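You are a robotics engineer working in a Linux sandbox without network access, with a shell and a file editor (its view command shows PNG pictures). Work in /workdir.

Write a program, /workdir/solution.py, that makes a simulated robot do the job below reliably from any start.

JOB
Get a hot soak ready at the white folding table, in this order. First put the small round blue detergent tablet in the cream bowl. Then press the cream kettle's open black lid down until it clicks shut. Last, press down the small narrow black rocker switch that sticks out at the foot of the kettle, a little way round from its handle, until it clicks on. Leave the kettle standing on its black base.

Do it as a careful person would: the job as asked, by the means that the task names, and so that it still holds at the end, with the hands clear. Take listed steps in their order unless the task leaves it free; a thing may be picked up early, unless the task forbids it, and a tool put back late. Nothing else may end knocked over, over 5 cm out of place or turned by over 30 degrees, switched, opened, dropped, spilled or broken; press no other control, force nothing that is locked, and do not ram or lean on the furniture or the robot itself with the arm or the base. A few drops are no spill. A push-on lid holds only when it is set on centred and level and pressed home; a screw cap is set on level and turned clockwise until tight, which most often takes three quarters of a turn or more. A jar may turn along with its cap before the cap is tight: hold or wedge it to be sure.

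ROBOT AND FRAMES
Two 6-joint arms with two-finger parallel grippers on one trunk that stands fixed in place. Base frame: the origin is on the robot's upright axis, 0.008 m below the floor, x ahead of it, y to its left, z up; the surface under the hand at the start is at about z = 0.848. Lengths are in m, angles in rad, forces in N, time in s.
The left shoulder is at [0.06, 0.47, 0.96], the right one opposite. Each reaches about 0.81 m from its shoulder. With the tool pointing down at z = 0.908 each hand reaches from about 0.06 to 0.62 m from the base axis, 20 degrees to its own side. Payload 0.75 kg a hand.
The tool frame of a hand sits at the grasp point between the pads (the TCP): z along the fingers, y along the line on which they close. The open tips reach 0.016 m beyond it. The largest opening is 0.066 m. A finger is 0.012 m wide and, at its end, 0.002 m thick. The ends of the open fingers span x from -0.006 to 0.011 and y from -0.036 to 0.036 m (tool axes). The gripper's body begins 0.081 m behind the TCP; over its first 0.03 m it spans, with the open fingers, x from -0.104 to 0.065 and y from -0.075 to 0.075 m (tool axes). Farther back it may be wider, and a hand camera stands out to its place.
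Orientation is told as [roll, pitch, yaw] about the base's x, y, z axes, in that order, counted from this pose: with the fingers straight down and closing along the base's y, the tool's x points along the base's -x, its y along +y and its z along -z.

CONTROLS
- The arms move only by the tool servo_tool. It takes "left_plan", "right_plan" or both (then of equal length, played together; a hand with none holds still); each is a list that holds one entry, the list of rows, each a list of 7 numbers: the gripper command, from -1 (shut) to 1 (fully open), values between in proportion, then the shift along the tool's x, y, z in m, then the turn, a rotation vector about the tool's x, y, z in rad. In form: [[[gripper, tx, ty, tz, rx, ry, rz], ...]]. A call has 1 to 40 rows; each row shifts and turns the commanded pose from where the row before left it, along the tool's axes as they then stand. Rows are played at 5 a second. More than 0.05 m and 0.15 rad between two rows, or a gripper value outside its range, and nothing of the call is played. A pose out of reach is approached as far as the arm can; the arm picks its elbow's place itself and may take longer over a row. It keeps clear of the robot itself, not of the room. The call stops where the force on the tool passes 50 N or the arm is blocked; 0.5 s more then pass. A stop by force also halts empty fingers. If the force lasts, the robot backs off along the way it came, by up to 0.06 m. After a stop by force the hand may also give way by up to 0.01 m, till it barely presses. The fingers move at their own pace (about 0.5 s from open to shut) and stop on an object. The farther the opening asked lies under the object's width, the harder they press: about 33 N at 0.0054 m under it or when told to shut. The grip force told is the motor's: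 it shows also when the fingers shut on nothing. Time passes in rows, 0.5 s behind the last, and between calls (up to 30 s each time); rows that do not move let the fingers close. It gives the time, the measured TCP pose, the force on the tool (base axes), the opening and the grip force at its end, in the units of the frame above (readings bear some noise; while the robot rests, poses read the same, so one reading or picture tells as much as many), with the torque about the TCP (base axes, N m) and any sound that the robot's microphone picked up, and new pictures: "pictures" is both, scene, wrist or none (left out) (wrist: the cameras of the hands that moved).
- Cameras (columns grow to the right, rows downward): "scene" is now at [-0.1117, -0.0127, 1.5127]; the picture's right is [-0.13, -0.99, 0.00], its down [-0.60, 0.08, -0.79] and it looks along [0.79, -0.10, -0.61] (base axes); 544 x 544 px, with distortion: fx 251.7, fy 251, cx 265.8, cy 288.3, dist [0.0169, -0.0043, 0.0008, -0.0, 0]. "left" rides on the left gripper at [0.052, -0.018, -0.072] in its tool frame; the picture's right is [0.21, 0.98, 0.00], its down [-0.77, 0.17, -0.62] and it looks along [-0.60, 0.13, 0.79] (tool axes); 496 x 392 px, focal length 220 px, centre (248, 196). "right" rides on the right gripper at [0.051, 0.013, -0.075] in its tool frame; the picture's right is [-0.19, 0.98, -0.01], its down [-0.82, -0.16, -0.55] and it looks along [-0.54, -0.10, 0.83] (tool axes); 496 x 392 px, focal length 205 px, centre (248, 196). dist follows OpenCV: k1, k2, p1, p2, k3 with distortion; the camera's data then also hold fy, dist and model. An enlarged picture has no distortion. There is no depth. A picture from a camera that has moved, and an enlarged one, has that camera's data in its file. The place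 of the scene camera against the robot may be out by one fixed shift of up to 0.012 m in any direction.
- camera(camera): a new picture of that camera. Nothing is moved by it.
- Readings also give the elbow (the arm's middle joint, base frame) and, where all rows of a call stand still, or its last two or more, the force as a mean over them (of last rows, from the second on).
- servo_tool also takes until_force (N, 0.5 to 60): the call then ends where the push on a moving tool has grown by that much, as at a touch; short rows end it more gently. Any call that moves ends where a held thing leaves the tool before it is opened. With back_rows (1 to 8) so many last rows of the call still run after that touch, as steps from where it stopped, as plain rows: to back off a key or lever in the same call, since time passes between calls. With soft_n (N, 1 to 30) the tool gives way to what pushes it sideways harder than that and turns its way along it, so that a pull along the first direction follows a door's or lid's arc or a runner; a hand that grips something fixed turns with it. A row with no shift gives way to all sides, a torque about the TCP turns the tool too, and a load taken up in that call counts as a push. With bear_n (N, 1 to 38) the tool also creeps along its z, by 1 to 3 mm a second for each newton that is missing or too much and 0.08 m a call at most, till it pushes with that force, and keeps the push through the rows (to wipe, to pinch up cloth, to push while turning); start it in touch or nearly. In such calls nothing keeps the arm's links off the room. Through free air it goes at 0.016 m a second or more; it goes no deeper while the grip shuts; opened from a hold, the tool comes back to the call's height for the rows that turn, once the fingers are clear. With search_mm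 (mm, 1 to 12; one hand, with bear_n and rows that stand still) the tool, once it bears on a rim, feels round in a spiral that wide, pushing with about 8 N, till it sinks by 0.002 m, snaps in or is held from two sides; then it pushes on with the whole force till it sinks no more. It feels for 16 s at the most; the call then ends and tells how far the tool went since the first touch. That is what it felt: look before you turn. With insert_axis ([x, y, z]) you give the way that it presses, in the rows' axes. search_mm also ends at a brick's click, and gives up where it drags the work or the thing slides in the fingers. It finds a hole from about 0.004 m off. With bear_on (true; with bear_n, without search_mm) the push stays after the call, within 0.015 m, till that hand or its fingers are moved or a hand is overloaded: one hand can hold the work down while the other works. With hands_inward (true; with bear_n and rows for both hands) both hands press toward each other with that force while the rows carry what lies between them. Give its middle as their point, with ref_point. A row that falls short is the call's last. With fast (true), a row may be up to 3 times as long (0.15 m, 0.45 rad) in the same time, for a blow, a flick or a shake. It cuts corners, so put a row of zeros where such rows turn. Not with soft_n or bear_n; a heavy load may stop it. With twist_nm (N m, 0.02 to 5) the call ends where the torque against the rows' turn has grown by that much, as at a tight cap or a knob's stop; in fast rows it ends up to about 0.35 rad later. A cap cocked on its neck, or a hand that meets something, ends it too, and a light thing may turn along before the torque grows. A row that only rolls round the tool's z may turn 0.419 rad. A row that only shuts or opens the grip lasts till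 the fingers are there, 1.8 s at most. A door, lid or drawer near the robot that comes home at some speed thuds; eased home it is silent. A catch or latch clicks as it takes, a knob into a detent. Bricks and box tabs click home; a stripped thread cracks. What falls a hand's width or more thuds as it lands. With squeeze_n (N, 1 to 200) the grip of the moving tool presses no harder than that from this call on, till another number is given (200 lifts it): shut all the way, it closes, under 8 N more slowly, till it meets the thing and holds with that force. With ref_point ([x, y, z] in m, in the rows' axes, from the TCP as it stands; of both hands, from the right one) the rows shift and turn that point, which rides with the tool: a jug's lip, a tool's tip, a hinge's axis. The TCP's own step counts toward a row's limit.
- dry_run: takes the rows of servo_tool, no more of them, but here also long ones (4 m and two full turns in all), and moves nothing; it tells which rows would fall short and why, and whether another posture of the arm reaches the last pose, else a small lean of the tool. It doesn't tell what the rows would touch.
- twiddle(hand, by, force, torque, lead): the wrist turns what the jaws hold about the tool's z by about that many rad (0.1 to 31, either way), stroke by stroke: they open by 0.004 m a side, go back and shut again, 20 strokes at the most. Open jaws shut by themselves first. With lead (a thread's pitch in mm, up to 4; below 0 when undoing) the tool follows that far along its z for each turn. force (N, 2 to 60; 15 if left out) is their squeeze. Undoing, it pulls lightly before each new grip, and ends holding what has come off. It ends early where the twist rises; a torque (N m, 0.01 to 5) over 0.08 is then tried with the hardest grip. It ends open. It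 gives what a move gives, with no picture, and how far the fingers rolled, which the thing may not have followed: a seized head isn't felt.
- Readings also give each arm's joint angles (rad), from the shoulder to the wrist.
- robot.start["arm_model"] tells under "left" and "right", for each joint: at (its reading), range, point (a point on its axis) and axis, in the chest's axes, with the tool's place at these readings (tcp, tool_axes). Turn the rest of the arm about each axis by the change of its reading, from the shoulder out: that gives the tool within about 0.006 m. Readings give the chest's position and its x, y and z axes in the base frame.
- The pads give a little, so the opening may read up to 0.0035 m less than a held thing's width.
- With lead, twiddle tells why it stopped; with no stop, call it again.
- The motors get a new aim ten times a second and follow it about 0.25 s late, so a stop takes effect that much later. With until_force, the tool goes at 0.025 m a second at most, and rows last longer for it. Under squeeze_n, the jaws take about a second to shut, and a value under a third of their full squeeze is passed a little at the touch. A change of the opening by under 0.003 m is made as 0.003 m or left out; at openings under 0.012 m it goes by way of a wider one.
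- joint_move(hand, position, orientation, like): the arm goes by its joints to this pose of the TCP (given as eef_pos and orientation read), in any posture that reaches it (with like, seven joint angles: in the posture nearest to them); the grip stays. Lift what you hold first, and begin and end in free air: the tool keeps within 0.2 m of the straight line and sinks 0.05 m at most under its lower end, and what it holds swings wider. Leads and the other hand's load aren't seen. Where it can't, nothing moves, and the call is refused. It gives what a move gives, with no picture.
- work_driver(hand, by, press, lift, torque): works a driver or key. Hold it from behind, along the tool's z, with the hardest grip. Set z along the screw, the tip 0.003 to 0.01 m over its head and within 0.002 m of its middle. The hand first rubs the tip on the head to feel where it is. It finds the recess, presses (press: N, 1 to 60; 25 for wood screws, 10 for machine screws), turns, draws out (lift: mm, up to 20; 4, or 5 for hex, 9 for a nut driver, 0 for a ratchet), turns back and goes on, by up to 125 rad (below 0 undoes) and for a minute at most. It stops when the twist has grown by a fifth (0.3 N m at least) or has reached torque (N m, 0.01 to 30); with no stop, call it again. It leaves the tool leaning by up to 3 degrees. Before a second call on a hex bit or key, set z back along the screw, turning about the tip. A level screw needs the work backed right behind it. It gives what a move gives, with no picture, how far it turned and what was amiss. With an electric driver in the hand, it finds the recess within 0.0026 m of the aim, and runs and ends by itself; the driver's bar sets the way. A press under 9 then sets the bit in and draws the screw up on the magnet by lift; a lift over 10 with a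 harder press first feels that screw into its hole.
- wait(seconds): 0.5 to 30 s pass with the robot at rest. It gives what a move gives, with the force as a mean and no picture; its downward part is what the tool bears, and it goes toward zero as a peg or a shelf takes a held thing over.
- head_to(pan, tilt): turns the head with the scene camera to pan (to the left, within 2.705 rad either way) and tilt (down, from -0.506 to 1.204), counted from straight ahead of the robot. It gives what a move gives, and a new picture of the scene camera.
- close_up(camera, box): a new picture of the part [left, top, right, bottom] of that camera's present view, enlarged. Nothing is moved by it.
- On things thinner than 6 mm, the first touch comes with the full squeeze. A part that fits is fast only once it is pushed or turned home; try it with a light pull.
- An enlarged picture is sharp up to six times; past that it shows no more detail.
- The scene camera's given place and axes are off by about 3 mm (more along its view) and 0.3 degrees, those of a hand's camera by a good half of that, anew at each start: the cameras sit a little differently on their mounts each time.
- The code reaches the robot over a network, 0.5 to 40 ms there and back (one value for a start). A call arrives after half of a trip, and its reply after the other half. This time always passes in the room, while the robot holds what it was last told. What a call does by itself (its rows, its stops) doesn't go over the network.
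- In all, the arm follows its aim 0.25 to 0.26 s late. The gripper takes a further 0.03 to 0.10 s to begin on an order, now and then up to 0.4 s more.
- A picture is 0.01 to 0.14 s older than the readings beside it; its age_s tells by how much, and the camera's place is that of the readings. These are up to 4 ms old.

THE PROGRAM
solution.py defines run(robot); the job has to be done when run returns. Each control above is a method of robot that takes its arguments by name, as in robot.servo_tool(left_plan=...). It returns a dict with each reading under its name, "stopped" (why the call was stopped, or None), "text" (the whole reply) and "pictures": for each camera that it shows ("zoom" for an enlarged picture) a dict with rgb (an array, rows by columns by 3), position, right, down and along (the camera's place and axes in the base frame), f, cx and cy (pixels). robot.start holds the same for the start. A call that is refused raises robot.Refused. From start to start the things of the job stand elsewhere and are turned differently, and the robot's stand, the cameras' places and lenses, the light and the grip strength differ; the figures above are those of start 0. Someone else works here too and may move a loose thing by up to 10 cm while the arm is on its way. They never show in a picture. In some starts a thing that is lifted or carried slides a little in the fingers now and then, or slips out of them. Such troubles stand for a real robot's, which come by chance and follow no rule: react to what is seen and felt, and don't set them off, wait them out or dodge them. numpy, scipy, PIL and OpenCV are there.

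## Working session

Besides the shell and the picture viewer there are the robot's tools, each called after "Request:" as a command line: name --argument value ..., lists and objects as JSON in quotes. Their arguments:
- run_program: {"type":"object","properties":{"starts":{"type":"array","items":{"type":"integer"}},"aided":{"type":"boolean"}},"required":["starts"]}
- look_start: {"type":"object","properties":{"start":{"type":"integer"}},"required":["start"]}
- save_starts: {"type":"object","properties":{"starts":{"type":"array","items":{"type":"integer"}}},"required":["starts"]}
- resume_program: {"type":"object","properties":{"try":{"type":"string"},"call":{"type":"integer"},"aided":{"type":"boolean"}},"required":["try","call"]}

Start 0 reads:
time: 0.0
left_eef_pos: [0.3002, 0.4699, 1.1579]
left_orientation: [0.001, 0.007, 0.0]
left_contact_force: [-0.8, -0.5, -0.2]
left_moment: [0.07, -0.01, 0.02]
left_width: 0.066
left_finger_force: 0.1
left_joint angles: [0.002, -0.337, 0.0, 1.587, -0.002, 1.901, 0.002]
left_elbow: [0.0171, 0.4701, 1.263]
right_eef_pos: [0.3007, -0.4701, 1.1577]
right_orientation: [0.002, 0.007, -0.003]
right_contact_force: [0.1, -1.2, 0.8]
right_moment: [-0.02, 0.04, -0.05]
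right_width: 0.066
right_finger_force: 0.0
right_joint angles: [-0.002, -0.337, 0.0, 1.587, 0.002, 1.899, 0.002]
right_elbow: [0.0169, -0.47, 1.263]
chest position: [-0.0001, 0.0001, 0.96]
chest axes: [[1.0, 0.0, 0.0], [0.0, 1.0, 0.0], [0.0, 0.0, 1.0]]
head pan, tilt: [-0.133, 0.654]
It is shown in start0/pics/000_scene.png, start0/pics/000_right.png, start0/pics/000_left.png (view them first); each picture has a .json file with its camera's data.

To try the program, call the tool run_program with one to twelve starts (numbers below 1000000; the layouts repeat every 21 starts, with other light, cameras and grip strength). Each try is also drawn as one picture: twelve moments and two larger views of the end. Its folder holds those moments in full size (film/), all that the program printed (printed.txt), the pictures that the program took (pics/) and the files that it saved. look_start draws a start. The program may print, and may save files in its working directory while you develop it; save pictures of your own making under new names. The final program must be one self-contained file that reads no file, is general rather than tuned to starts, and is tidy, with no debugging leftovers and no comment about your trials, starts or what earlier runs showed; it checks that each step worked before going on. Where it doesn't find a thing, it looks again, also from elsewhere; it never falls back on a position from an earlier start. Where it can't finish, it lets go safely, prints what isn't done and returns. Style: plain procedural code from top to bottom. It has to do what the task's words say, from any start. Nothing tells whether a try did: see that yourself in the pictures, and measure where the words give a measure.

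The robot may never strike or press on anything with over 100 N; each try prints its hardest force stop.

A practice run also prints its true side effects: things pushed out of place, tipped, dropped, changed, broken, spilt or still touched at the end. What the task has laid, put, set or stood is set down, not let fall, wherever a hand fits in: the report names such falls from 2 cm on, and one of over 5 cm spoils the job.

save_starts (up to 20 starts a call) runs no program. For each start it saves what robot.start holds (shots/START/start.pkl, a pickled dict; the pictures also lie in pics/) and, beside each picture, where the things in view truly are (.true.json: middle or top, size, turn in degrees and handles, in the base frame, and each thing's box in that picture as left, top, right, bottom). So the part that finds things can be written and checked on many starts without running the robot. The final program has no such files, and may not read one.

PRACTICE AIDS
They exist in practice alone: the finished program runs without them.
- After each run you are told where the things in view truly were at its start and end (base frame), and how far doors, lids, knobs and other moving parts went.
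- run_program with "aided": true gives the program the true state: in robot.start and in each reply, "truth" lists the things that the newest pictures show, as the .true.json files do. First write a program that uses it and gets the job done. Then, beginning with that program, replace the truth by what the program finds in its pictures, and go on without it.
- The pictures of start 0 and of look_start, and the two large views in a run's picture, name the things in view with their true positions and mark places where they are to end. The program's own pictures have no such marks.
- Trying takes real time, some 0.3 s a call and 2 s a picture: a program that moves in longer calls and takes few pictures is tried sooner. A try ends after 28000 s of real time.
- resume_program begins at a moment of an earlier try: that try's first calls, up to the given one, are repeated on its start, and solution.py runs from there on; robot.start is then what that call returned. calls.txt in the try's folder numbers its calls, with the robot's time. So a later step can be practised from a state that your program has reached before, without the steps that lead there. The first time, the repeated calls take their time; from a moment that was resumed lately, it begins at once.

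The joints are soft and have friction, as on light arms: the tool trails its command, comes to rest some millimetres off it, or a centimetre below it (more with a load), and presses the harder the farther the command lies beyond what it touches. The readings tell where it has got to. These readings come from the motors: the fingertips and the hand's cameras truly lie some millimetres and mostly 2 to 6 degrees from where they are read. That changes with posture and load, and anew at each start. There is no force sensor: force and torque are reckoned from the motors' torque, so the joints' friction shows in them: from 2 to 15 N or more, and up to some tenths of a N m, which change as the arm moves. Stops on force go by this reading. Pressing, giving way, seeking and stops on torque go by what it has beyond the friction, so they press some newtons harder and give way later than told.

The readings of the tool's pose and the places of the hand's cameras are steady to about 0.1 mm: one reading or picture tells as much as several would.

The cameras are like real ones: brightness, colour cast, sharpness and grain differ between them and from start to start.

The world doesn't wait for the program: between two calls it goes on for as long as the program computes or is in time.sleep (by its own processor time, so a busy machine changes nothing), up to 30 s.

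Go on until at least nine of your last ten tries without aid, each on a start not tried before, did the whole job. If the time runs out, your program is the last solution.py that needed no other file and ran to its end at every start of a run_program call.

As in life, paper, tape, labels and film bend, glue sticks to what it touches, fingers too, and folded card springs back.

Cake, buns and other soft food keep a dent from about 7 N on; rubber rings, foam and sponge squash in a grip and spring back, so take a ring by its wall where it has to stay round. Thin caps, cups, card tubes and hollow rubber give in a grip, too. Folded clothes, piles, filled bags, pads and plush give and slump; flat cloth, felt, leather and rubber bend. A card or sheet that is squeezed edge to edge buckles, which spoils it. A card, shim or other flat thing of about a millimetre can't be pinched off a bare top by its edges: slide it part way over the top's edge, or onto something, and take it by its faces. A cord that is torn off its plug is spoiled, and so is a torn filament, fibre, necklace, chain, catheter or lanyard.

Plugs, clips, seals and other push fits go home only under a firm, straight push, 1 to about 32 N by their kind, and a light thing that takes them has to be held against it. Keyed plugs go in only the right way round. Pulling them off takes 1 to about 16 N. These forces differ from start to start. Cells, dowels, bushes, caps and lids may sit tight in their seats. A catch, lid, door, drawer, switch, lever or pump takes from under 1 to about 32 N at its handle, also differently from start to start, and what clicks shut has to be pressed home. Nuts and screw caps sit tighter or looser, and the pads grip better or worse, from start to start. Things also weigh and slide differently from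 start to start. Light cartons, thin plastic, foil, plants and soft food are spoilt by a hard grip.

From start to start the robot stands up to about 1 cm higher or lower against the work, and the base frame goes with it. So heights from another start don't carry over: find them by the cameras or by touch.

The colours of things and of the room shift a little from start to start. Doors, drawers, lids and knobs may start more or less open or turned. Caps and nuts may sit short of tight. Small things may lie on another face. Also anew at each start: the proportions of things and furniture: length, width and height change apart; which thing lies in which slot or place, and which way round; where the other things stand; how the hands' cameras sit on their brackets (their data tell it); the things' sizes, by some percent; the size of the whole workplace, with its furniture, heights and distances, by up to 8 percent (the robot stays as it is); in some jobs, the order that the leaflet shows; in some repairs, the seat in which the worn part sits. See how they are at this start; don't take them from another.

```bash
cd /workdir; ls -laR . | head -50; cat start0/pics/*.json; nproc; python3 -c "import cv2, scipy, numpy; print(cv2.__version__, scipy.__version__, numpy.__version__)"; pip list 2>/dev/null
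```

```text
.:
total 16
drwxr-xr-x  4 agent agent 4096 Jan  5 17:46 .
drwxr-xr-x 22 root  root  4096 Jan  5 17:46 ..
drwxr-xr-x  2 agent agent 4096 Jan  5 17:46 pics
drwxr-xr-x  3 agent agent 4096 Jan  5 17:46 start0

./pics:
total 8
drwxr-xr-x 2 agent agent 4096 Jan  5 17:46 .
drwxr-xr-x 4 agent agent 4096 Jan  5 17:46 ..

./start0:
total 12
drwxr-xr-x 3 agent agent 4096 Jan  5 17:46 .
drwxr-xr-x 4 agent agent 4096 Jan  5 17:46 ..
drwxr-xr-x 2 agent agent 4096 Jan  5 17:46 pics

./start0/pics:
total 980
drwxr-xr-x 2 agent agent   4096 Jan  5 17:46 .
drwxr-xr-x 3 agent agent   4096 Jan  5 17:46 ..
-rw-r--r-- 1 agent agent    194 Jan  1  1970 000_left.json
-rw-r--r-- 1 agent agent 254927 Jan  1  1970 000_left.png
-rw-r--r-- 1 agent agent    199 Jan  1  1970 000_right.json
-rw-r--r-- 1 agent agent 254451 Jan  1  1970 000_right.png
-rw-r--r-- 1 agent agent    276 Jan  1  1970 000_scene.json
-rw-r--r-- 1 agent agent 466004 Jan  1  1970 000_scene.png
{"position": [0.248, 0.451, 1.2288], "right": [-0.2131, 0.977, 0.0014], "down": [0.7745, 0.168, 0.6098], "along": [0.5955, 0.1311, -0.7926], "f": 219.8, "cx": 248.0, "cy": 196.0, "age_s": 0.038}{"position": [0.251, -0.4591, 1.2336], "right": [0.1931, 0.9811, 0.0105], "down": [0.8223, -0.1676, 0.5438], "along": [0.5353, -0.0963, -0.8391], "f": 205.1, "cx": 248.0, "cy": 196.0, "age_s": 0.041}{"position": [-0.1117, -0.0127, 1.5127], "right": [-0.1322, -0.9912, 0.0], "down": [-0.6037, 0.0805, -0.7932], "along": [0.7862, -0.1048, -0.609], "f": 251.7, "cx": 265.8, "cy": 288.3, "fy": 251.0, "dist": [0.0169, -0.0043, 0.0008, -0.0, 0], "model": "radial", "age_s": 0.041}2
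4.12.0 1.16.1 2.3.5
```

View /workdir/start0/pics/000_scene.png

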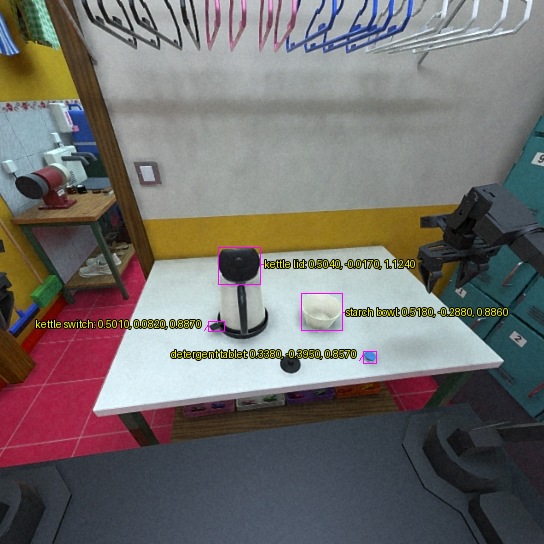

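View /workdir/start0/pics/000_right.png

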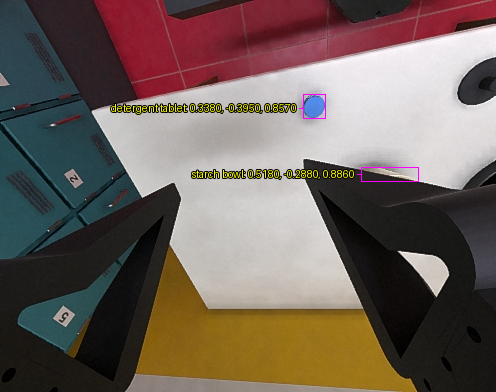

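View /workdir/start0/pics/000_left.png

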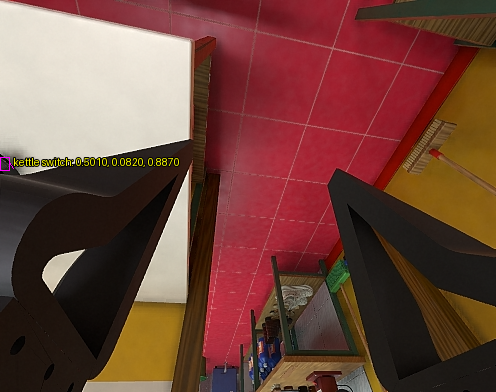

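Request:
save_starts --starts '[0,1,2,3,4,5,6,7,8,9,10,11,12,13,14,15,16,17,18,19]'

```text
shots/0: start.pkl, pics/000_scene.true.json, pics/000_right.true.json, pics/000_left.true.json
shots/1: start.pkl, pics/000_scene.true.json, pics/000_right.true.json, pics/000_left.true.json
shots/2: start.pkl, pics/000_scene.true.json, pics/000_right.true.json, pics/000_left.true.json
shots/3: start.pkl, pics/000_scene.true.json, pics/000_right.true.json, pics/000_left.true.json
shots/4: start.pkl, pics/000_scene.true.json, pics/000_right.true.json, pics/000_left.true.json
shots/5: start.pkl, pics/000_scene.true.json, pics/000_right.true.json, pics/000_left.true.json
shots/6: start.pkl, pics/000_scene.true.json, pics/000_right.true.json, pics/000_left.true.json
shots/7: start.pkl, pics/000_scene.true.json, pics/000_right.true.json, pics/000_left.true.json
shots/8: start.pkl, pics/000_scene.true.json, pics/000_right.true.json, pics/000_left.true.json
shots/9: start.pkl, pics/000_scene.true.json, pics/000_right.true.json, pics/000_left.true.json
shots/10: start.pkl, pics/000_scene.true.json, pics/000_right.true.json, pics/000_left.true.json
start 11: the simulator could not run this start; take another
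shots/12: start.pkl, pics/000_scene.true.json, pics/000_right.true.json, pics/000_left.true.json
shots/13: start.pkl, pics/000_scene.true.json, pics/000_right.true.json, pics/000_left.true.json
shots/14: start.pkl, pics/000_scene.true.json, pics/000_right.true.json, pics/000_left.true.json
shots/15: start.pkl, pics/000_scene.true.json, pics/000_right.true.json, pics/000_left.true.json
shots/16: start.pkl, pics/000_scene.true.json, pics/000_right.true.json, pics/000_left.true.json
shots/17: start.pkl, pics/000_scene.true.json, pics/000_right.true.json, pics/000_left.true.json
shots/18: start.pkl, pics/000_scene.true.json, pics/000_right.true.json, pics/000_left.true.json
shots/19: start.pkl, pics/000_scene.true.json, pics/000_right.true.json, pics/000_left.true.json
```

```bash
cd /workdir; ls shots/0 shots/0/pics; cat shots/0/pics/000_scene.true.json; echo; python3 -c "
import pickle
s=pickle.load(open('shots/0/start.pkl','rb'))
for k,v in s.items():
    if k=='pictures':
        for c,p in v.items():
            print(c,{a:(b if a!='rgb' else b.shape) for a,b in p.items()})
    else: print(k,repr(v))
"
```

```text
shots/0:
pics
start.pkl

shots/0/pics:
000_left.json
000_left.png
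000_left.true.json
000_right.json
000_right.png
000_right.true.json
000_scene.json
000_scene.png
000_scene.true.json
{"time_s": 0.0, "things": [{"name": "detergent tablet", "centre": [0.338, -0.395, 0.857], "size": [0.035, 0.033, 0.017], "yaw": 35.0, "tilt": 0, "foot_top_z": [0.848, 0.865], "box": [363, 351, 376, 363]}, {"name": "kettle lid", "centre": [0.504, -0.017, 1.124], "handles": [[0.482, -0.016, 1.144]], "moves": "turns", "axis": [0.0, -1.0, 0.0], "pivot": [0.495, -0.016, 1.066], "now": 81.8, "shut_open": [0.0, 82.0], "box": [218, 247, 260, 284]}, {"name": "kettle switch", "centre": [0.501, 0.082, 0.887], "handles": [[0.498, 0.086, 0.891]], "moves": "turns", "axis": [-0.87, -0.5, 0.0], "pivot": [0.521, 0.047, 0.887], "now": 0.0, "shut_open": [0.0, 14.0], "box": [208, 321, 224, 331]}, {"name": "starch bowl", "centre": [0.518, -0.288, 0.886], "size": [0.14, 0.14, 0.076], "yaw": -86.0, "tilt": 0, "foot_top_z": [0.848, 0.924], "box": [301, 293, 342, 330]}]}
stopped None
text 'time: 0.0\nleft_eef_pos: [0.3002, 0.4699, 1.1579]\nleft_orientation: [0.001, 0.007, 0.0]\nleft_contact_force: [-0.8, -0.5, -0.2]\nleft_moment: [0.07, -0.01, 0.02]\nleft_width: 0.066\nleft_finger_force: 0.1\nleft_joint angles: [0.002, -0.337, 0.0, 1.587, -0.002, 1.901, 0.002]\nleft_elbow: [0.0171, 0.4701, 1.263]\nright_eef_pos: [0.3007, -0.4701, 1.1577]\nright_orientation: [0.002, 0.007, -0.003]\nright_contact_force: [0.1, -1.2, 0.8]\nright_moment: [-0.02, 0.04, -0.05]\nright_width: 0.066\nright_finger_force: 0.0\nright_joint angles: [-0.002, -0.337, 0.0, 1.587, 0.002, 1.899, 0.002]\nright_elbow: [0.0169, -0.47, 1.263]\nchest position: [-0.0001, 0.0001, 0.96]\nchest axes: [[1.0, 0.0, 0.0], [0.0, 1.0, 0.0], [0.0, 0.0, 1.0]]\nhead pan, tilt: [-0.133, 0.654]'
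time 0.0
left_eef_pos [0.3002, 0.4699, 1.1579]
left_orientation [0.001, 0.007, 0.0]
left_contact_force [-0.8, -0.5, -0.2]
left_moment [0.07, -0.01, 0.02]
left_width 0.066
left_finger_force 0.1
left_joint angles [0.002, -0.337, 0.0, 1.587, -0.002, 1.901, 0.002]
left_elbow [0.0171, 0.4701, 1.263]
right_eef_pos [0.3007, -0.4701, 1.1577]
right_orientation [0.002, 0.007, -0.003]
right_contact_force [0.1, -1.2, 0.8]
right_moment [-0.02, 0.04, -0.05]
right_width 0.066
right_finger_force 0.0
right_joint angles [-0.002, -0.337, 0.0, 1.587, 0.002, 1.899, 0.002]
right_elbow [0.0169, -0.47, 1.263]
chest position [-0.0001, 0.0001, 0.96]
chest axes [[1.0, 0.0, 0.0], [0.0, 1.0, 0.0], [0.0, 0.0, 1.0]]
head pan, tilt [-0.133, 0.654]
scene {'position': array([-0.1117, -0.0127,  1.5127]), 'right': array([-0.1322, -0.9912,  0.    ]), 'down': array([-0.6037,  0.0805, -0.7932]), 'along': array([ 0.7862, -0.1048, -0.609 ]), 'f': 251.7, 'cx': 265.8, 'cy': 288.3, 'fy': 251.0, 'dist': array([ 0.0169, -0.0043,  0.0008, -0.    ,  0.    ]), 'model': 'radial', 'age_s': 0.041, 'rgb': (544, 544, 3)}
right {'position': array([ 0.251 , -0.4591,  1.2336]), 'right': array([0.1931, 0.9811, 0.0105]), 'down': array([ 0.8223, -0.1676,  0.5438]), 'along': array([ 0.5353, -0.0963, -0.8391]), 'f': 205.1, 'cx': 248.0, 'cy': 196.0, 'age_s': 0.041, 'rgb': (392, 496, 3)}
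left {'position': array([0.248 , 0.451 , 1.2288]), 'right': array([-0.2131,  0.977 ,  0.0014]), 'down': array([0.7745, 0.168 , 0.6098]), 'along': array([ 0.5955,  0.1311, -0.7926]), 'f': 219.8, 'cx': 248.0, 'cy': 196.0, 'age_s': 0.038, 'rgb': (392, 496, 3)}
arm_model {'left': {'at': [0.00244, -0.33685, 0.0, 1.58563, -0.00175, 1.89997, 0.00192], 'range': [[-3.05433, 3.05433], [-1.81514, 1.22173], [0.0, 0.0], [0.03491, 3.10669], [-3.05433, 3.05433], [-1.8326, 2.19911], [-3.05433, 3.05433]], 'point': [[0.06, 0.47, -0.0481], [0.06, 0.47, 0.0], [0.06, 0.47, 0.0], [0.017, 0.4701, 0.3028], [0.2067, 0.4696, 0.3661], [0.3016, 0.4694, 0.3978], [0.3008, 0.4696, 0.293]], 'axis': [[0.0, 0.0, -1.0], [0.0024, 1.0, 0.0], [0.0, 0.0, 0.0], [0.0024, 1.0, 0.0], [-0.9486, 0.0023, -0.3165], [0.0018, 1.0, 0.0017], [0.0072, -0.0017, 1.0]], 'slides': [False, False, False, False, False, False, False], 'tcp': [0.3002, 0.4698, 0.198], 'tool_axes': [[-1.0, -0.0009, 0.0064], [-0.0009, 1.0, 0.0017], [-0.0064, 0.0017, -1.0]]}, 'right': {'at': [-0.00262, -0.33632, 0.0, 1.58616, 0.00244, 1.89874, 0.0014], 'range': [[-3.05433, 3.05433], [-1.81514, 1.22173], [0.0, 0.0], [0.03491, 3.10669], [-3.05433, 3.05433], [-1.8326, 2.19911], [-3.05433, 3.05433]], 'point': [[0.06, -0.47, -0.048], [0.06, -0.47, 0.0], [0.06, -0.47, 0.0], [0.0172, -0.4699, 0.3028], [0.207, -0.4704, 0.366], [0.3019, -0.4706, 0.3975], [0.3012, -0.4704, 0.2928]], 'axis': [[0.0, 0.0, 1.0], [0.0026, 1.0, 0.0], [0.0, 0.0, 0.0], [0.0026, 1.0, 0.0], [0.9489, -0.0025, 0.3155], [0.0018, 1.0, 0.0023], [-0.007, 0.0023, -1.0]], 'slides': [False, False, False, False, False, False, False], 'tcp': [0.3006, -0.4702, 0.1978], 'tool_axes': [[-1.0, 0.0039, 0.0062], [0.004, 1.0, 0.0023], [-0.0062, 0.0023, -1.0]]}}
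```

Request:
save_starts --starts '[20,21,22,23,24,25,26,27,28,29,30,31,32,33,34,35,36,37,38,39]'

```text
shots/20: start.pkl, pics/000_scene.true.json, pics/000_right.true.json, pics/000_left.true.json
shots/21: start.pkl, pics/000_scene.true.json, pics/000_right.true.json, pics/000_left.true.json
shots/22: start.pkl, pics/000_scene.true.json, pics/000_right.true.json, pics/000_left.true.json
shots/23: start.pkl, pics/000_scene.true.json, pics/000_right.true.json, pics/000_left.true.json
shots/24: start.pkl, pics/000_scene.true.json, pics/000_right.true.json, pics/000_left.true.json
shots/25: start.pkl, pics/000_scene.true.json, pics/000_right.true.json, pics/000_left.true.json
shots/26: start.pkl, pics/000_scene.true.json, pics/000_right.true.json, pics/000_left.true.json
shots/27: start.pkl, pics/000_scene.true.json, pics/000_right.true.json, pics/000_left.true.json
shots/28: start.pkl, pics/000_scene.true.json, pics/000_right.true.json, pics/000_left.true.json
shots/29: start.pkl, pics/000_scene.true.json, pics/000_right.true.json, pics/000_left.true.json
shots/30: start.pkl, pics/000_scene.true.json, pics/000_right.true.json, pics/000_left.true.json
shots/31: start.pkl, pics/000_scene.true.json, pics/000_right.true.json, pics/000_left.true.json
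shots/32: start.pkl, pics/000_scene.true.json, pics/000_right.true.json, pics/000_left.true.json
shots/33: start.pkl, pics/000_scene.true.json, pics/000_right.true.json, pics/000_left.true.json
shots/34: start.pkl, pics/000_scene.true.json, pics/000_right.true.json, pics/000_left.true.json
shots/35: start.pkl, pics/000_scene.true.json, pics/000_right.true.json, pics/000_left.true.json
shots/36: start.pkl, pics/000_scene.true.json, pics/000_right.true.json, pics/000_left.true.json
shots/37: start.pkl, pics/000_scene.true.json, pics/000_right.true.json, pics/000_left.true.json
shots/38: start.pkl, pics/000_scene.true.json, pics/000_right.true.json, pics/000_left.true.json
shots/39: start.pkl, pics/000_scene.true.json, pics/000_right.true.json, pics/000_left.true.json
```

```bash
cd /workdir; mkdir -p dev; cat > dev/ov.py <<'E'
import pickle, json, glob, os, numpy as np, cv2
ims=[]
for i in range(40):
    p=f'shots/{i}/start.pkl'
    if not os.path.exists(p): continue
    s=pickle.load(open(p,'rb'))
    t=json.load(open(f'shots/{i}/pics/000_scene.true.json'))['things']
    print('==',i,s['left_eef_pos'],s['right_eef_pos'],s['head pan, tilt'],s['chest position'], s['pictures']['scene']['position'],s['pictures']['scene']['f'])
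    for a in t:
        print('   ',{k:v for k,v in a.items() if k not in('box','moves')})
    im=s['pictures']['scene']['rgb'][:,:,::-1].copy()
    cv2.putText(im,str(i),(10,30),0,1,(0,255,0),2)
    ims.append(im)
for k in range(0,len(ims),6):
    g=ims[k:k+6]
    while len(g)<6: g.append(g[0]*0)
    cv2.imwrite(f'dev/ov{k//6}.png',np.vstack([np.hstack(g[:3]),np.hstack(g[3:])]))
E
python3 dev/ov.py | head -110
```

```text
== 0 [0.3002, 0.4699, 1.1579] [0.3007, -0.4701, 1.1577] [-0.133, 0.654] [-0.0001, 0.0001, 0.96] [-0.1117 -0.0127  1.5127] 251.7
    {'name': 'detergent tablet', 'centre': [0.338, -0.395, 0.857], 'size': [0.035, 0.033, 0.017], 'yaw': 35.0, 'tilt': 0, 'foot_top_z': [0.848, 0.865]}
    {'name': 'kettle lid', 'centre': [0.504, -0.017, 1.124], 'handles': [[0.482, -0.016, 1.144]], 'axis': [0.0, -1.0, 0.0], 'pivot': [0.495, -0.016, 1.066], 'now': 81.8, 'shut_open': [0.0, 82.0]}
    {'name': 'kettle switch', 'centre': [0.501, 0.082, 0.887], 'handles': [[0.498, 0.086, 0.891]], 'axis': [-0.87, -0.5, 0.0], 'pivot': [0.521, 0.047, 0.887], 'now': 0.0, 'shut_open': [0.0, 14.0]}
    {'name': 'starch bowl', 'centre': [0.518, -0.288, 0.886], 'size': [0.14, 0.14, 0.076], 'yaw': -86.0, 'tilt': 0, 'foot_top_z': [0.848, 0.924]}
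== 1 [0.3001, 0.4693, 1.1571] [0.3005, -0.47, 1.1577] [-0.19, 0.585] [-0.0001, 0.0, 0.9601] [-0.11   -0.0188  1.5195] 248.8
    {'name': 'detergent tablet', 'centre': [0.363, -0.361, 0.852], 'size': [0.036, 0.034, 0.016], 'yaw': -151.0, 'tilt': 0, 'foot_top_z': [0.844, 0.859]}
    {'name': 'kettle lid', 'centre': [0.497, 0.051, 1.115], 'handles': [[0.476, 0.051, 1.134]], 'axis': [0.03, -1.0, 0.0], 'pivot': [0.489, 0.052, 1.057], 'now': 81.8, 'shut_open': [0.0, 82.0]}
    {'name': 'kettle switch', 'centre': [0.492, 0.148, 0.881], 'handles': [[0.49, 0.152, 0.885]], 'axis': [-0.85, -0.52, 0.0], 'pivot': [0.513, 0.115, 0.881], 'now': -0.0, 'shut_open': [0.0, 14.0]}
    {'name': 'flat basin stopper', 'centre': [0.306, -0.153, 0.857], 'size': [0.064, 0.064, 0.026], 'yaw': 92.0, 'tilt': 0, 'foot_top_z': [0.844, 0.87]}
    {'name': 'starch bowl', 'centre': [0.501, -0.195, 0.88], 'size': [0.138, 0.138, 0.073], 'yaw': 127.0, 'tilt': 0, 'foot_top_z': [0.844, 0.917]}
== 2 [0.3005, 0.4706, 1.1573] [0.3002, -0.4702, 1.1579] [-0.229, 0.644] [-0.0, 0.0001, 0.96] [-0.113  -0.0219  1.5137] 224.0
    {'name': 'detergent tablet', 'centre': [0.379, -0.501, 0.852], 'size': [0.033, 0.031, 0.017], 'yaw': -125.0, 'tilt': 0, 'foot_top_z': [0.844, 0.861]}
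    {'name': 'kettle lid', 'centre': [0.504, -0.032, 1.124], 'handles': [[0.482, -0.031, 1.144]], 'axis': [-0.04, -1.0, 0.0], 'pivot': [0.495, -0.031, 1.065], 'now': 81.7, 'shut_open': [0.0, 82.0]}
    {'name': 'kettle switch', 'centre': [0.506, 0.068, 0.883], 'handles': [[0.504, 0.072, 0.887]], 'axis': [-0.89, -0.46, 0.0], 'pivot': [0.524, 0.032, 0.883], 'now': 0.0, 'shut_open': [0.0, 14.0]}
    {'name': 'starch bowl', 'centre': [0.511, -0.293, 0.882], 'size': [0.14, 0.14, 0.076], 'yaw': 176.0, 'tilt': 0, 'foot_top_z': [0.844, 0.92]}
    {'name': 'flat basin stopper', 'centre': [0.302, -0.223, 0.857], 'size': [0.064, 0.064, 0.026], 'yaw': 88.0, 'tilt': 0, 'foot_top_z': [0.844, 0.87]}
== 3 [0.3004, 0.4697, 1.1582] [0.2788, -0.2184, 1.2132] [-0.384, 0.747] [-0.0, 0.0001, 0.9599] [-0.1218 -0.0344  1.5041] 228.5
    {'name': 'detergent tablet', 'centre': [0.392, -0.419, 0.844], 'size': [0.036, 0.034, 0.018], 'yaw': 23.0, 'tilt': 0, 'foot_top_z': [0.835, 0.853]}
    {'name': 'starch bowl', 'top': [0.553, -0.291, 0.839], 'size': [0.066, 0.066], 'yaw': -118.0}
    {'name': 'kettle lid', 'centre': [0.516, -0.031, 1.088], 'handles': [[0.497, -0.03, 1.106]], 'axis': [-0.05, -1.0, 0.0], 'pivot': [0.508, -0.031, 1.034], 'now': 81.8, 'shut_open': [0.0, 82.0]}
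    {'name': 'kettle switch', 'centre': [0.518, 0.059, 0.87], 'handles': [[0.516, 0.063, 0.874]], 'axis': [-0.89, -0.46, 0.0], 'pivot': [0.535, 0.026, 0.87], 'now': -0.0, 'shut_open': [0.0, 14.0]}
    {'name': 'flat basin stopper', 'centre': [0.307, -0.221, 0.848], 'size': [0.064, 0.064, 0.026], 'yaw': 87.0, 'tilt': 0, 'foot_top_z': [0.835, 0.861]}
    {'name': 'kettle', 'centre': [0.536, -0.032, 0.941], 'size': [0.203, 0.145, 0.182], 'yaw': 177.0, 'tilt': 0, 'foot_top_z': [0.85, 1.031], 'handles': [[0.45, -0.028, 0.955]]}
    {'name': 'starch bowl', 'centre': [0.554, -0.291, 0.872], 'size': [0.14, 0.14, 0.074], 'yaw': -118.0, 'tilt': 1, 'foot_top_z': [0.834, 0.91]}
== 4 [0.3001, 0.4699, 1.157] [0.3006, -0.4704, 1.1579] [-0.152, 0.525] [-0.0001, 0.0001, 0.9601] [-0.1074 -0.0153  1.5254] 282.4
    {'name': 'detergent tablet', 'centre': [0.555, -0.383, 0.854], 'size': [0.034, 0.032, 0.016], 'yaw': 66.0, 'tilt': 0, 'foot_top_z': [0.845, 0.862]}
    {'name': 'kettle lid', 'centre': [0.511, 0.037, 1.12], 'handles': [[0.49, 0.038, 1.14]], 'axis': [0.01, -1.0, 0.0], 'pivot': [0.503, 0.038, 1.062], 'now': 81.8, 'shut_open': [0.0, 82.0]}
    {'name': 'kettle switch', 'centre': [0.508, 0.135, 0.884], 'handles': [[0.505, 0.14, 0.888]], 'axis': [-0.86, -0.51, 0.0], 'pivot': [0.528, 0.101, 0.884], 'now': 0.0, 'shut_open': [0.0, 14.0]}
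== 5 [0.3002, 0.4696, 1.1577] [0.2999, -0.4694, 1.1569] [-0.215, 0.689] [0.0001, -0.0001, 0.9602] [-0.1145 -0.0201  1.5095] 320.4
    {'name': 'detergent tablet', 'centre': [0.294, -0.265, 0.84], 'size': [0.031, 0.03, 0.018], 'yaw': 164.0, 'tilt': 0, 'foot_top_z': [0.831, 0.849]}
    {'name': 'kettle lid', 'centre': [0.496, 0.008, 1.089], 'handles': [[0.476, 0.009, 1.108]], 'axis': [-0.02, -1.0, 0.0], 'pivot': [0.488, 0.009, 1.035], 'now': 81.8, 'shut_open': [0.0, 82.0]}
    {'name': 'kettle switch', 'centre': [0.496, 0.101, 0.867], 'handles': [[0.494, 0.105, 0.871]], 'axis': [-0.88, -0.48, 0.0], 'pivot': [0.514, 0.068, 0.867], 'now': -0.0, 'shut_open': [0.0, 14.0]}
    {'name': 'starch bowl', 'centre': [0.488, -0.265, 0.869], 'size': [0.14, 0.14, 0.076], 'yaw': -72.0, 'tilt': 0, 'foot_top_z': [0.831, 0.907]}
== 6 [0.3002, 0.4702, 1.1573] [0.3002, -0.47, 1.1581] [-0.04, 0.651] [-0.0, 0.0, 0.9599] [-0.1107 -0.0039  1.5131] 232.7
    {'name': 'detergent tablet', 'centre': [0.428, -0.336, 0.85], 'size': [0.032, 0.031, 0.017], 'yaw': -40.0, 'tilt': 0, 'foot_top_z': [0.841, 0.858]}
    {'name': 'kettle lid', 'centre': [0.5, 0.078, 1.119], 'handles': [[0.478, 0.077, 1.139]], 'axis': [0.07, -1.0, 0.0], 'pivot': [0.491, 0.078, 1.06], 'now': 81.8, 'shut_open': [0.0, 82.0]}
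    {'name': 'kettle switch', 'centre': [0.49, 0.176, 0.88], 'handles': [[0.487, 0.181, 0.884]], 'axis': [-0.83, -0.56, 0.0], 'pivot': [0.512, 0.143, 0.88], 'now': 0.0, 'shut_open': [0.0, 14.0]}
== 7 [0.3002, 0.4699, 1.157] [0.3002, -0.4697, 1.157] [-0.208, 0.658] [-0.0, -0.0, 0.96] [-0.1131 -0.0197  1.5124] 262.0
    {'name': 'detergent tablet', 'centre': [0.333, -0.305, 0.843], 'size': [0.035, 0.034, 0.018], 'yaw': -92.0, 'tilt': 0, 'foot_top_z': [0.834, 0.852]}
    {'name': 'kettle lid', 'centre': [0.538, -0.006, 1.112], 'handles': [[0.517, -0.005, 1.132]], 'axis': [-0.05, -1.0, 0.0], 'pivot': [0.53, -0.005, 1.053], 'now': 81.8, 'shut_open': [0.0, 82.0]}
    {'name': 'kettle switch', 'centre': [0.541, 0.093, 0.873], 'handles': [[0.538, 0.097, 0.877]], 'axis': [-0.89, -0.45, 0.0], 'pivot': [0.559, 0.057, 0.873], 'now': 0.0, 'shut_open': [0.0, 14.0]}
== 8 [0.3002, 0.4703, 1.1572] [0.3002, -0.4699, 1.1582] [-0.056, 0.834] [0.0001, 0.0, 0.9601] [-0.12   -0.0049  1.4963] 239.9
    {'name': 'detergent tablet', 'centre': [0.427, -0.214, 0.855], 'size': [0.032, 0.03, 0.018], 'yaw': 162.0, 'tilt': 0, 'foot_top_z': [0.846, 0.864]}
    {'name': 'kettle lid', 'centre': [0.509, 0.024, 1.138], 'handles': [[0.487, 0.022, 1.158]], 'axis': [0.11, -0.99, 0.0], 'pivot': [0.5, 0.023, 1.076], 'now': 81.7, 'shut_open': [0.0, 82.0]}
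    {'name': 'kettle switch', 'centre': [0.495, 0.126, 0.887], 'handles': [[0.492, 0.131, 0.891]], 'axis': [-0.81, -0.59, 0.0], 'pivot': [0.52, 0.093, 0.887], 'now': 0.0, 'shut_open': [0.0, 14.0]}
    {'name': 'starch bowl', 'centre': [0.518, -0.329, 0.884], 'size': [0.14, 0.14, 0.076], 'yaw': 11.0, 'tilt': 0, 'foot_top_z': [0.846, 0.922]}
== 9 [0.2999, 0.4704, 1.1574] [0.3001, -0.4704, 1.1574] [-0.204, 0.78] [0.0, -0.0, 0.9601] [-0.1188 -0.0182  1.501 ] 227.1
    {'name': 'detergent tablet', 'centre': [0.545, -0.388, 0.846], 'size': [0.036, 0.035, 0.017], 'yaw': -57.0, 'tilt': 0, 'foot_top_z': [0.838, 0.855]}
    {'name': 'kettle lid', 'centre': [0.537, -0.006, 1.114], 'handles': [[0.516, -0.004, 1.134]], 'axis': [-0.1, -0.99, 0.0], 'pivot': [0.529, -0.005, 1.056], 'now': 81.8, 'shut_open': [0.0, 82.0]}
    {'name': 'kettle switch', 'centre': [0.545, 0.092, 0.876], 'handles': [[0.543, 0.097, 0.88]], 'axis': [-0.91, -0.41, 0.0], 'pivot': [0.561, 0.056, 0.876], 'now': 0.0, 'shut_open': [0.0, 14.0]}
    {'name': 'flat basin stopper', 'centre': [0.432, -0.196, 0.851], 'size': [0.064, 0.064, 0.026], 'yaw': 84.0, 'tilt': 0, 'foot_top_z': [0.838, 0.864]}
== 10 [0.3, 0.4696, 1.1576] [0.3003, -0.4697, 1.1567] [-0.199, 0.674] [-0.0002, -0.0001, 0.9599] [-0.1136 -0.0189  1.5109] 247.9
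    {'name': 'detergent tablet', 'centre': [0.34, -0.345, 0.856], 'size': [0.036, 0.034, 0.017], 'yaw': 164.0, 'tilt': 0, 'foot_top_z': [0.848, 0.865]}
    {'name': 'kettle lid', 'centre': [0.484, 0.044, 1.123], 'handles': [[0.462, 0.044, 1.142]], 'axis': [0.02, -1.0, 0.0], 'pivot': [0.475, 0.044, 1.065], 'now': 81.8, 'shut_open': [0.0, 82.0]}
    {'name': 'kettle switch', 'centre': [0.479, 0.141, 0.886], 'handles': [[0.476, 0.146, 0.89]], 'axis': [-0.86, -0.52, 0.0], 'pivot': [0.499, 0.108, 0.886], 'now': 0.0, 'shut_open': [0.0, 14.0]}
    {'name': 'starch bowl', 'centre': [0.509, -0.257, 0.886], 'size': [0.138, 0.138, 0.076], 'yaw': 13.0, 'tilt': 0, 'foot_top_z': [0.848, 0.923]}
== 12 [0.2999, 0.4699, 1.1571] [0.3004, -0.4706, 1.1568] [-0.162, 0.695] [-0.0, -0.0001, 0.9601] [-0.1139 -0.0151  1.5089] 266.7
    {'name': 'detergent tablet', 'centre': [0.334, -0.329, 0.84], 'size': [0.034, 0.032, 0.016], 'yaw': 11.0, 'tilt': 0, 'foot_top_z': [0.832, 0.848]}
    {'name': 'kettle lid', 'centre': [0.515, 0.024, 1.122], 'handles': [[0.492, 0.024, 1.143]], 'axis': [0.02, -1.0, 0.0], 'pivot': [0.506, 0.024, 1.061], 'now': 81.7, 'shut_open': [0.0, 82.0]}
    {'name': 'kettle switch', 'centre': [0.51, 0.127, 0.872], 'handles': [[0.507, 0.132, 0.876]], 'axis': [-0.86, -0.51, 0.0], 'pivot': [0.532, 0.091, 0.872], 'now': 0.0, 'shut_open': [0.0, 14.0]}
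== 13 [0.3004, 0.4704, 1.1571] [0.2998, -0.4702, 1.1574] [-0.133, 0.667] [0.0001, 0.0, 0.9599] [-0.1123 -0.0126  1.5115] 259.7
    {'name': 'detergent tablet', 'centre': [0.336, -0.298, 0.841], 'size': [0.037, 0.035, 0.016], 'yaw': -133.0, 'tilt': 0, 'foot_top_z': [0.833, 0.849]}
    {'name': 'kettle lid', 'centre': [0.504, 0.029, 1.112], 'handles': [[0.482, 0.029, 1.132]], 'axis': [0.0, -1.0, 0.0], 'pivot': [0.495, 0.029, 1.053], 'now': 81.7, 'shut_open': [0.0, 82.0]}
    {'name': 'kettle switch', 'centre': [0.501, 0.129, 0.872], 'handles': [[0.499, 0.133, 0.876]], 'axis': [-0.87, -0.5, 0.0], 'pivot': [0.521, 0.094, 0.872], 'now': 0.0, 'shut_open': [0.0, 14.0]}
    {'name': 'starch bowl', 'centre': [0.535, -0.298, 0.871], 'size': [0.14, 0.14, 0.076], 'yaw': 108.0, 'tilt': 0, 'foot_top_z': [0.833, 0.909]}
    {'name': 'flat basin stopper', 'centre': [0.349, -0.209, 0.846], 'size': [0.064, 0.064, 0.026], 'yaw': 90.0, 'tilt': 0, 'foot_top_z': [0.833, 0.859]}
== 14 [0.3004, 0.4699, 1.1573] [0.3002, -0.4705, 1.1574] [-0.152, 0.637] [-0.0, -0.0, 0.9599] [-0.1112 -0.0147  1.5143] 230.2
    {'name': 'detergent tablet', 'centre': [0.328, -0.242, 0.851], 'size': [0.033, 0.032, 0.017], 'yaw': -165.0, 'tilt': 0, 'foot_top_z': [0.843, 0.86]}
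    {'name': 'starch bowl', 'top': [0.499, -0.082, 0.847], 'size': [0.066, 0.066], 'yaw': 58.0}
    {'name': 'kettle lid', 'centre': [0.534, 0.115, 1.12], 'handles': [[0.513, 0.118, 1.14]], 'axis': [-0.12, -0.99, 0.0], 'pivot': [0.526, 0.116, 1.062], 'now': 81.8, 'shut_open': [0.0, 82.0]}
    {'name': 'kettle switch', 'centre': [0.543, 0.213, 0.881], 'handles': [[0.541, 0.218, 0.885]], 'axis': [-0.92, -0.39, 0.0], 'pivot': [0.559, 0.177, 0.881], 'now': 0.0, 'shut_open': [0.0, 14.0]}
== 15 [0.3004, 0.4697, 1.1579] [0.3005, -0.4699, 1.1582] [-0.005, 0.478] [0.0001, 0.0001, 0.9601] [-1.0490e-01 -5.0000e-04  1.5303e+00] 196.5
    {'name': 'detergent tablet', 'centre': [0.494, -0.194, 0.856], 'size': [0.037, 0.035, 0.017], 'yaw': -114.0, 'tilt': 0, 'foot_top_z': [0.847, 0.864]}
    {'name': 'kettle lid', 'centre': [0.548, 0.106, 1.137], 'handles': [[0.526, 0.104, 1.158]], 'axis': [0.1, -0.99, 0.0], 'pivot': [0.539, 0.105, 1.076], 'now': 81.7, 'shut_open': [0.0, 82.0]}
    {'name': 'kettle switch', 'centre': [0.535, 0.208, 0.888], 'handles': [[0.532, 0.212, 0.892]], 'axis': [-0.81, -0.59, 0.0], 'pivot': [0.559, 0.174, 0.888], 'now': 0.0, 'shut_open': [0.0, 14.0]}
== 16 [0.3001, 0.4704, 1.1577] [0.3002, -0.4703, 1.1577] [-0.187, 0.497] [0.0, -0.0, 0.9599] [-0.1072 -0.0188  1.5283] 202.2
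    {'name': 'detergent tablet', 'centre': [0.605, -0.516, 0.851], 'size': [0.036, 0.034, 0.018], 'yaw': -4.0, 'tilt': 0, 'foot_top_z': [0.843, 0.86]}
    {'name': 'kettle lid', 'centre': [0.528, -0.188, 1.117], 'handles': [[0.507, -0.189, 1.137]], 'axis': [0.04, -1.0, 0.0], 'pivot': [0.52, -0.188, 1.059], 'now': 81.8, 'shut_open': [0.0, 82.0]}
    {'name': 'kettle switch', 'centre': [0.522, -0.091, 0.881], 'handles': [[0.519, -0.086, 0.885]], 'axis': [-0.84, -0.54, 0.0], 'pivot': [0.543, -0.124, 0.881], 'now': 0.0, 'shut_open': [0.0, 14.0]}
    {'name': 'flat basin stopper', 'centre': [0.555, -0.387, 0.856], 'size': [0.064, 0.064, 0.026], 'yaw': 92.0, 'tilt': 0, 'foot_top_z': [0.843, 0.869]}
    {'name': 'kettle', 'centre': [0.55, -0.187, 0.958], 'size': [0.221, 0.157, 0.198], 'yaw': -178.0, 'tilt': 0, 'foot_top_z': [0.859, 1.056], 'handles': [[0.456, -0.191, 0.973]]}
== 17 [0.2999, 0.47, 1.1573] [0.3002, -0.4702, 1.1579] [-0.236, 0.733] [-0.0, -0.0001, 0.96] [-0.1171 -0.0215  1.5053] 284.1
    {'name': 'detergent tablet', 'centre': [0.34, -0.423, 0.85], 'size': [0.035, 0.034, 0.017], 'yaw': 16.0, 'tilt': 0, 'foot_top_z': [0.841, 0.858]}
    {'name': 'kettle lid', 'centre': [0.508, 0.009, 1.103], 'handles': [[0.488, 0.009, 1.121]], 'axis': [0.02, -1.0, 0.0], 'pivot': [0.5, 0.009, 1.047], 'now': 81.8, 'shut_open': [0.0, 82.0]}
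    {'name': 'kettle switch', 'centre': [0.504, 0.102, 0.877], 'handles': [[0.501, 0.106, 0.881]], 'axis': [-0.86, -0.52, 0.0], 'pivot': [0.523, 0.07, 0.877], 'now': -0.0, 'shut_open': [0.0, 14.0]}
    {'name': 'flat basin stopper', 'centre': [0.355, -0.28, 0.854], 'size': [0.064, 0.064, 0.026], 'yaw': 91.0, 'tilt': 0, 'foot_top_z': [0.841, 0.867]}
== 18 [0.3002, 0.47, 1.1575] [0.2999, -0.4701, 1.1574] [-0.278, 0.663] [-0.0002, -0.0001, 0.9599] [-0.1149 -0.0262  1.512 ] 282.7
    {'name': 'detergent tablet', 'centre': [0.389, -0.484, 0.857], 'size': [0.031, 0.03, 0.018], 'yaw': -137.0, 'tilt': 0, 'foot_top_z': [0.848, 0.866]}
    {'name': 'starch bowl', 'top': [0.516, -0.35, 0.852], 'size': [0.066, 0.066], 'yaw': -7.0}
    {'name': 'kettle lid', 'centre': [0.508, 0.006, 1.126], 'handles': [[0.487, 0.006, 1.146]], 'axis': [0.03, -1.0, 0.0], 'pivot': [0.499, 0.006, 1.067], 'now': 81.8, 'shut_open': [0.0, 82.0]}
    {'name': 'kettle switch', 'centre': [0.502, 0.105, 0.887], 'handles': [[0.5, 0.109, 0.891]], 'axis': [-0.85, -0.53, 0.0], 'pivot': [0.523, 0.071, 0.887], 'now': 0.0, 'shut_open': [0.0, 14.0]}
    {'name': 'flat basin stopper', 'centre': [0.365, -0.384, 0.861], 'size': [0.064, 0.064, 0.026], 'yaw': 92.0, 'tilt': 0, 'foot_top_z': [0.848, 0.874]}
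    {'name': 'starch bowl', 'centre': [0.516, -0.35, 0.886], 'size': [0.14, 0.14, 0.076], 'yaw': -7.0, 'tilt': 0, 'foot_top_z': [0.848, 0.924]}
== 19 [0.3003, 0.4705, 1.158] [0.3002, -0.4701, 1.1577] [0.03, 0.628] [0.0001, 0.0001, 0.9601] [-0.1099  0.0029  1.5153] 269.3
    {'name': 'detergent tablet', 'centre': [0.413, -0.258, 0.859], 'size': [0.034, 0.033, 0.018], 'yaw': -76.0, 'tilt': 0, 'foot_top_z': [0.85, 0.867]}
    {'name': 'kettle lid', 'centre': [0.48, 0.008, 1.142], 'handles': [[0.458, 0.008, 1.163]], 'axis': [0.01, -1.0, 0.0], 'pivot': [0.471, 0.008, 1.081], 'now': 81.7, 'shut_open': [0.0, 82.0]}
    {'name': 'kettle switch', 'centre': [0.476, 0.112, 0.891], 'handles': [[0.474, 0.117, 0.895]], 'axis': [-0.86, -0.51, 0.0], 'pivot': [0.498, 0.076, 0.891], 'now': 0.0, 'shut_open': [0.0, 14.0]}
    {'name': 'flat basin stopper', 'centre': [0.404, -0.192, 0.863], 'size': [0.064, 0.064, 0.026], 'yaw': 91.0, 'tilt': 0, 'foot_top_z': [0.85, 0.876]}
== 20 [0.3001, 0.4701, 1.158] [0.3008, -0.4694, 1.1576] [-0.374, 0.59] [-0.0, -0.0001, 0.96] [-0.1152 -0.036   1.519 ] 285.2
    {'name': 'detergent tablet', 'centre': [0.367, -0.362, 0.858], 'size': [0.033, 0.031, 0.018], 'yaw': 177.0, 'tilt': 0, 'foot_top_z': [0.849, 0.867]}
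    {'name': 'kettle lid', 'centre': [0.501, -0.013, 1.106], 'handles': [[0.481, -0.011, 1.125]], 'axis': [-0.08, -1.0, 0.0], 'pivot': [0.493, -0.012, 1.052], 'now': 81.8, 'shut_open': [0.0, 82.0]}
    {'name': 'kettle switch', 'centre': [0.506, 0.078, 0.885], 'handles': [[0.504, 0.083, 0.888]], 'axis': [-0.91, -0.42, 0.0], 'pivot': [0.522, 0.045, 0.885], 'now': -0.0, 'shut_open': [0.0, 14.0]}
    {'name': 'starch bowl', 'centre': [0.568, -0.256, 0.887], 'size': [0.14, 0.14, 0.076], 'yaw': 139.0, 'tilt': 0, 'foot_top_z': [0.849, 0.925]}
== 21 [0.3002, 0.4695, 1.1579] [0.3008, -0.4701, 1.1576] [-0.267, 0.689] [0.0, 0.0003, 0.96] [-0.1157 -0.025   1.5093] 248.7
    {'name': 'detergent tablet', 'centre': [0.338, -0.395, 0.857], 'size': [0.035, 0.033, 0.017], 'yaw': 35.0, 'tilt': 0, 'foot_top_z': [0.848, 0.865]}
    {'name': 'kettle lid', 'centre': [0.504, -0.017, 1.124], 'handles': [[0.482, -0.016, 1.144]], 'axis': [0.0, -1.0, 0.0], 'pivot': [0.495, -0.016, 1.066], 'now': 81.8, 'shut_open': [0.0, 82.0]}
    {'name': 'kettle switch', 'centre': [0.501, 0.082, 0.887], 'handles': [[0.498, 0.086, 0.891]], 'axis': [-0.87, -0.5, 0.0], 'pivot': [0.521, 0.047, 0.887], 'now': 0.0, 'shut_open': [0.0, 14.0]}
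    {'name': 'starch bowl', 'centre': [0.518, -0.288, 0.886], 'size': [0.14, 0.14, 0.076], 'yaw': -86.0, 'tilt': 0, 'foot_top_z': [0.848, 0.924]}
== 22 [0.3002, 0.4693, 1.1572] [0.3002, -0.4703, 1.1576] [-0.113, 0.885] [0.0001, -0.0001, 0.9601] [-0.1236 -0.0095  1.4919] 203.9Traceback (most recent call last):
  File "/workdir/dev/ov.py", line 10, in <module>
    print('   ',{k:v for k,v in a.items() if k not in('box','moves')})
    ~~~~~^^^^^^^^^^^^^^^^^^^^^^^^^^^^^^^^^^^^^^^^^^^^^^^^^^^^^^^^^^^^^
BrokenPipeError: [Errno 32] Broken pipe
```

View /workdir/dev/ov0.png

```text
The path /workdir/dev/ov0.png does not exist. Please provide a valid path.
```

```bash
cd /workdir; python3 dev/ov.py > dev/ov.txt; grep == dev/ov.txt | tail -20; grep -A5 "== 32" dev/ov.txt
```

```text
== 20 [0.3001, 0.4701, 1.158] [0.3008, -0.4694, 1.1576] [-0.374, 0.59] [-0.0, -0.0001, 0.96] [-0.1152 -0.036   1.519 ] 285.2
== 21 [0.3002, 0.4695, 1.1579] [0.3008, -0.4701, 1.1576] [-0.267, 0.689] [0.0, 0.0003, 0.96] [-0.1157 -0.025   1.5093] 248.7
== 22 [0.3002, 0.4693, 1.1572] [0.3002, -0.4703, 1.1576] [-0.113, 0.885] [0.0001, -0.0001, 0.9601] [-0.1236 -0.0095  1.4919] 203.9
== 23 [0.3003, 0.4703, 1.1572] [0.2999, -0.4703, 1.1579] [-0.169, 0.82] [-0.0002, -0.0001, 0.9601] [-0.1205 -0.0147  1.4974] 225.9
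== 24 [0.3001, 0.47, 1.1578] [0.2951, -0.1959, 1.2134] [-0.166, 0.665] [-0.0001, 0.0, 0.96] [-0.1126 -0.0159  1.5117] 264.8
== 25 [0.3001, 0.4698, 1.1571] [0.3002, -0.4704, 1.158] [-0.012, 0.789] [-0.0002, -0.0, 0.9599] [-1.1740e-01 -1.0000e-03  1.5003e+00] 254.3
== 26 [0.3003, 0.4698, 1.158] [0.2999, -0.4693, 1.1571] [-0.002, 0.764] [-0.0001, -0.0, 0.9601] [-1.1610e-01 -2.0000e-04  1.5025e+00] 219.0
== 27 [0.3003, 0.4702, 1.1575] [0.3001, -0.47, 1.1581] [-0.075, 0.681] [0.0, 0.0002, 0.96] [-0.1122 -0.007   1.5102] 268.7
== 28 [0.3002, 0.4699, 1.1572] [0.3, -0.4699, 1.1569] [-0.201, 0.799] [0.0001, -0.0, 0.9601] [-0.1197 -0.0178  1.4993] 280.4
== 29 [0.3002, 0.4703, 1.1573] [0.3001, -0.4698, 1.1581] [-0.227, 0.689] [0.0001, 0.0, 0.9601] [-0.1148 -0.0213  1.5095] 210.4
== 30 [0.2999, 0.4706, 1.1576] [0.2999, -0.4705, 1.1571] [-0.175, 0.695] [-0.0, 0.0, 0.96] [-0.1141 -0.0164  1.5089] 275.9
== 31 [0.2998, 0.4695, 1.1579] [0.3003, -0.4696, 1.1569] [-0.199, 0.578] [0.0002, 0.0, 0.9601] [-0.1098 -0.0195  1.5202] 203.3
== 32 [0.3001, 0.4703, 1.157] [0.3, -0.4702, 1.157] [-0.073, 0.644] [-0.0002, -0.0001, 0.9598] [-0.1106 -0.0071  1.5138] 214.6
== 33 [0.3, 0.4703, 1.1571] [0.3003, -0.4703, 1.1569] [-0.271, 0.77] [0.0, -0.0001, 0.96] [-0.1196 -0.0241  1.502 ] 275.4
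== 34 [0.3005, 0.4701, 1.1571] [0.3, -0.4701, 1.1573] [-0.206, 0.75] [-0.0001, -0.0, 0.96] [-0.1173 -0.0187  1.5037] 253.9
== 35 [0.3003, 0.4699, 1.1571] [0.3003, -0.4705, 1.1573] [-0.056, 0.791] [0.0, -0.0, 0.9599] [-0.1176 -0.005   1.5001] 274.0
== 36 [0.3003, 0.4698, 1.1579] [0.3004, -0.47, 1.1582] [-0.178, 0.768] [0.0002, 0.0002, 0.9598] [-0.1177 -0.016   1.5021] 215.1
== 37 [0.3002, 0.4706, 1.158] [0.3003, -0.4702, 1.1576] [-0.248, 0.52] [-0.0, -0.0, 0.96] [-0.1092 -0.0248  1.526 ] 283.0
== 38 [0.3001, 0.4701, 1.1572] [0.3001, -0.4702, 1.1576] [-0.108, 0.796] [-0.0001, 0.0001, 0.9601] [-0.1182 -0.0096  1.4997] 250.3
== 39 [0.3, 0.4702, 1.1573] [0.3001, -0.4703, 1.1574] [-0.253, 0.855] [-0.0001, -0.0001, 0.9601] [-0.1239 -0.0215  1.4944] 209.4
== 32 [0.3001, 0.4703, 1.157] [0.3, -0.4702, 1.157] [-0.073, 0.644] [-0.0002, -0.0001, 0.9598] [-0.1106 -0.0071  1.5138] 214.6
    {'name': 'detergent tablet', 'centre': [0.494, -0.369, 0.839], 'size': [0.035, 0.034, 0.017], 'yaw': 39.0, 'tilt': 0, 'foot_top_z': [0.83, 0.847]}
    {'name': 'kettle lid', 'centre': [0.482, -0.003, 1.113], 'handles': [[0.46, -0.001, 1.133]], 'axis': [-0.08, -1.0, 0.0], 'pivot': [0.473, -0.002, 1.053], 'now': 81.7, 'shut_open': [0.0, 82.0]}
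    {'name': 'kettle switch', 'centre': [0.488, 0.098, 0.87], 'handles': [[0.486, 0.102, 0.874]], 'axis': [-0.91, -0.42, 0.0], 'pivot': [0.505, 0.061, 0.87], 'now': 0.0, 'shut_open': [0.0, 14.0]}
    {'name': 'flat basin stopper', 'centre': [0.425, -0.198, 0.843], 'size': [0.064, 0.064, 0.026], 'yaw': 85.0, 'tilt': 0, 'foot_top_z': [0.83, 0.856]}
== 33 [0.3, 0.4703, 1.1571] [0.3003, -0.4703, 1.1569] [-0.271, 0.77] [0.0, -0.0001, 0.96] [-0.1196 -0.0241  1.502 ] 275.4
```

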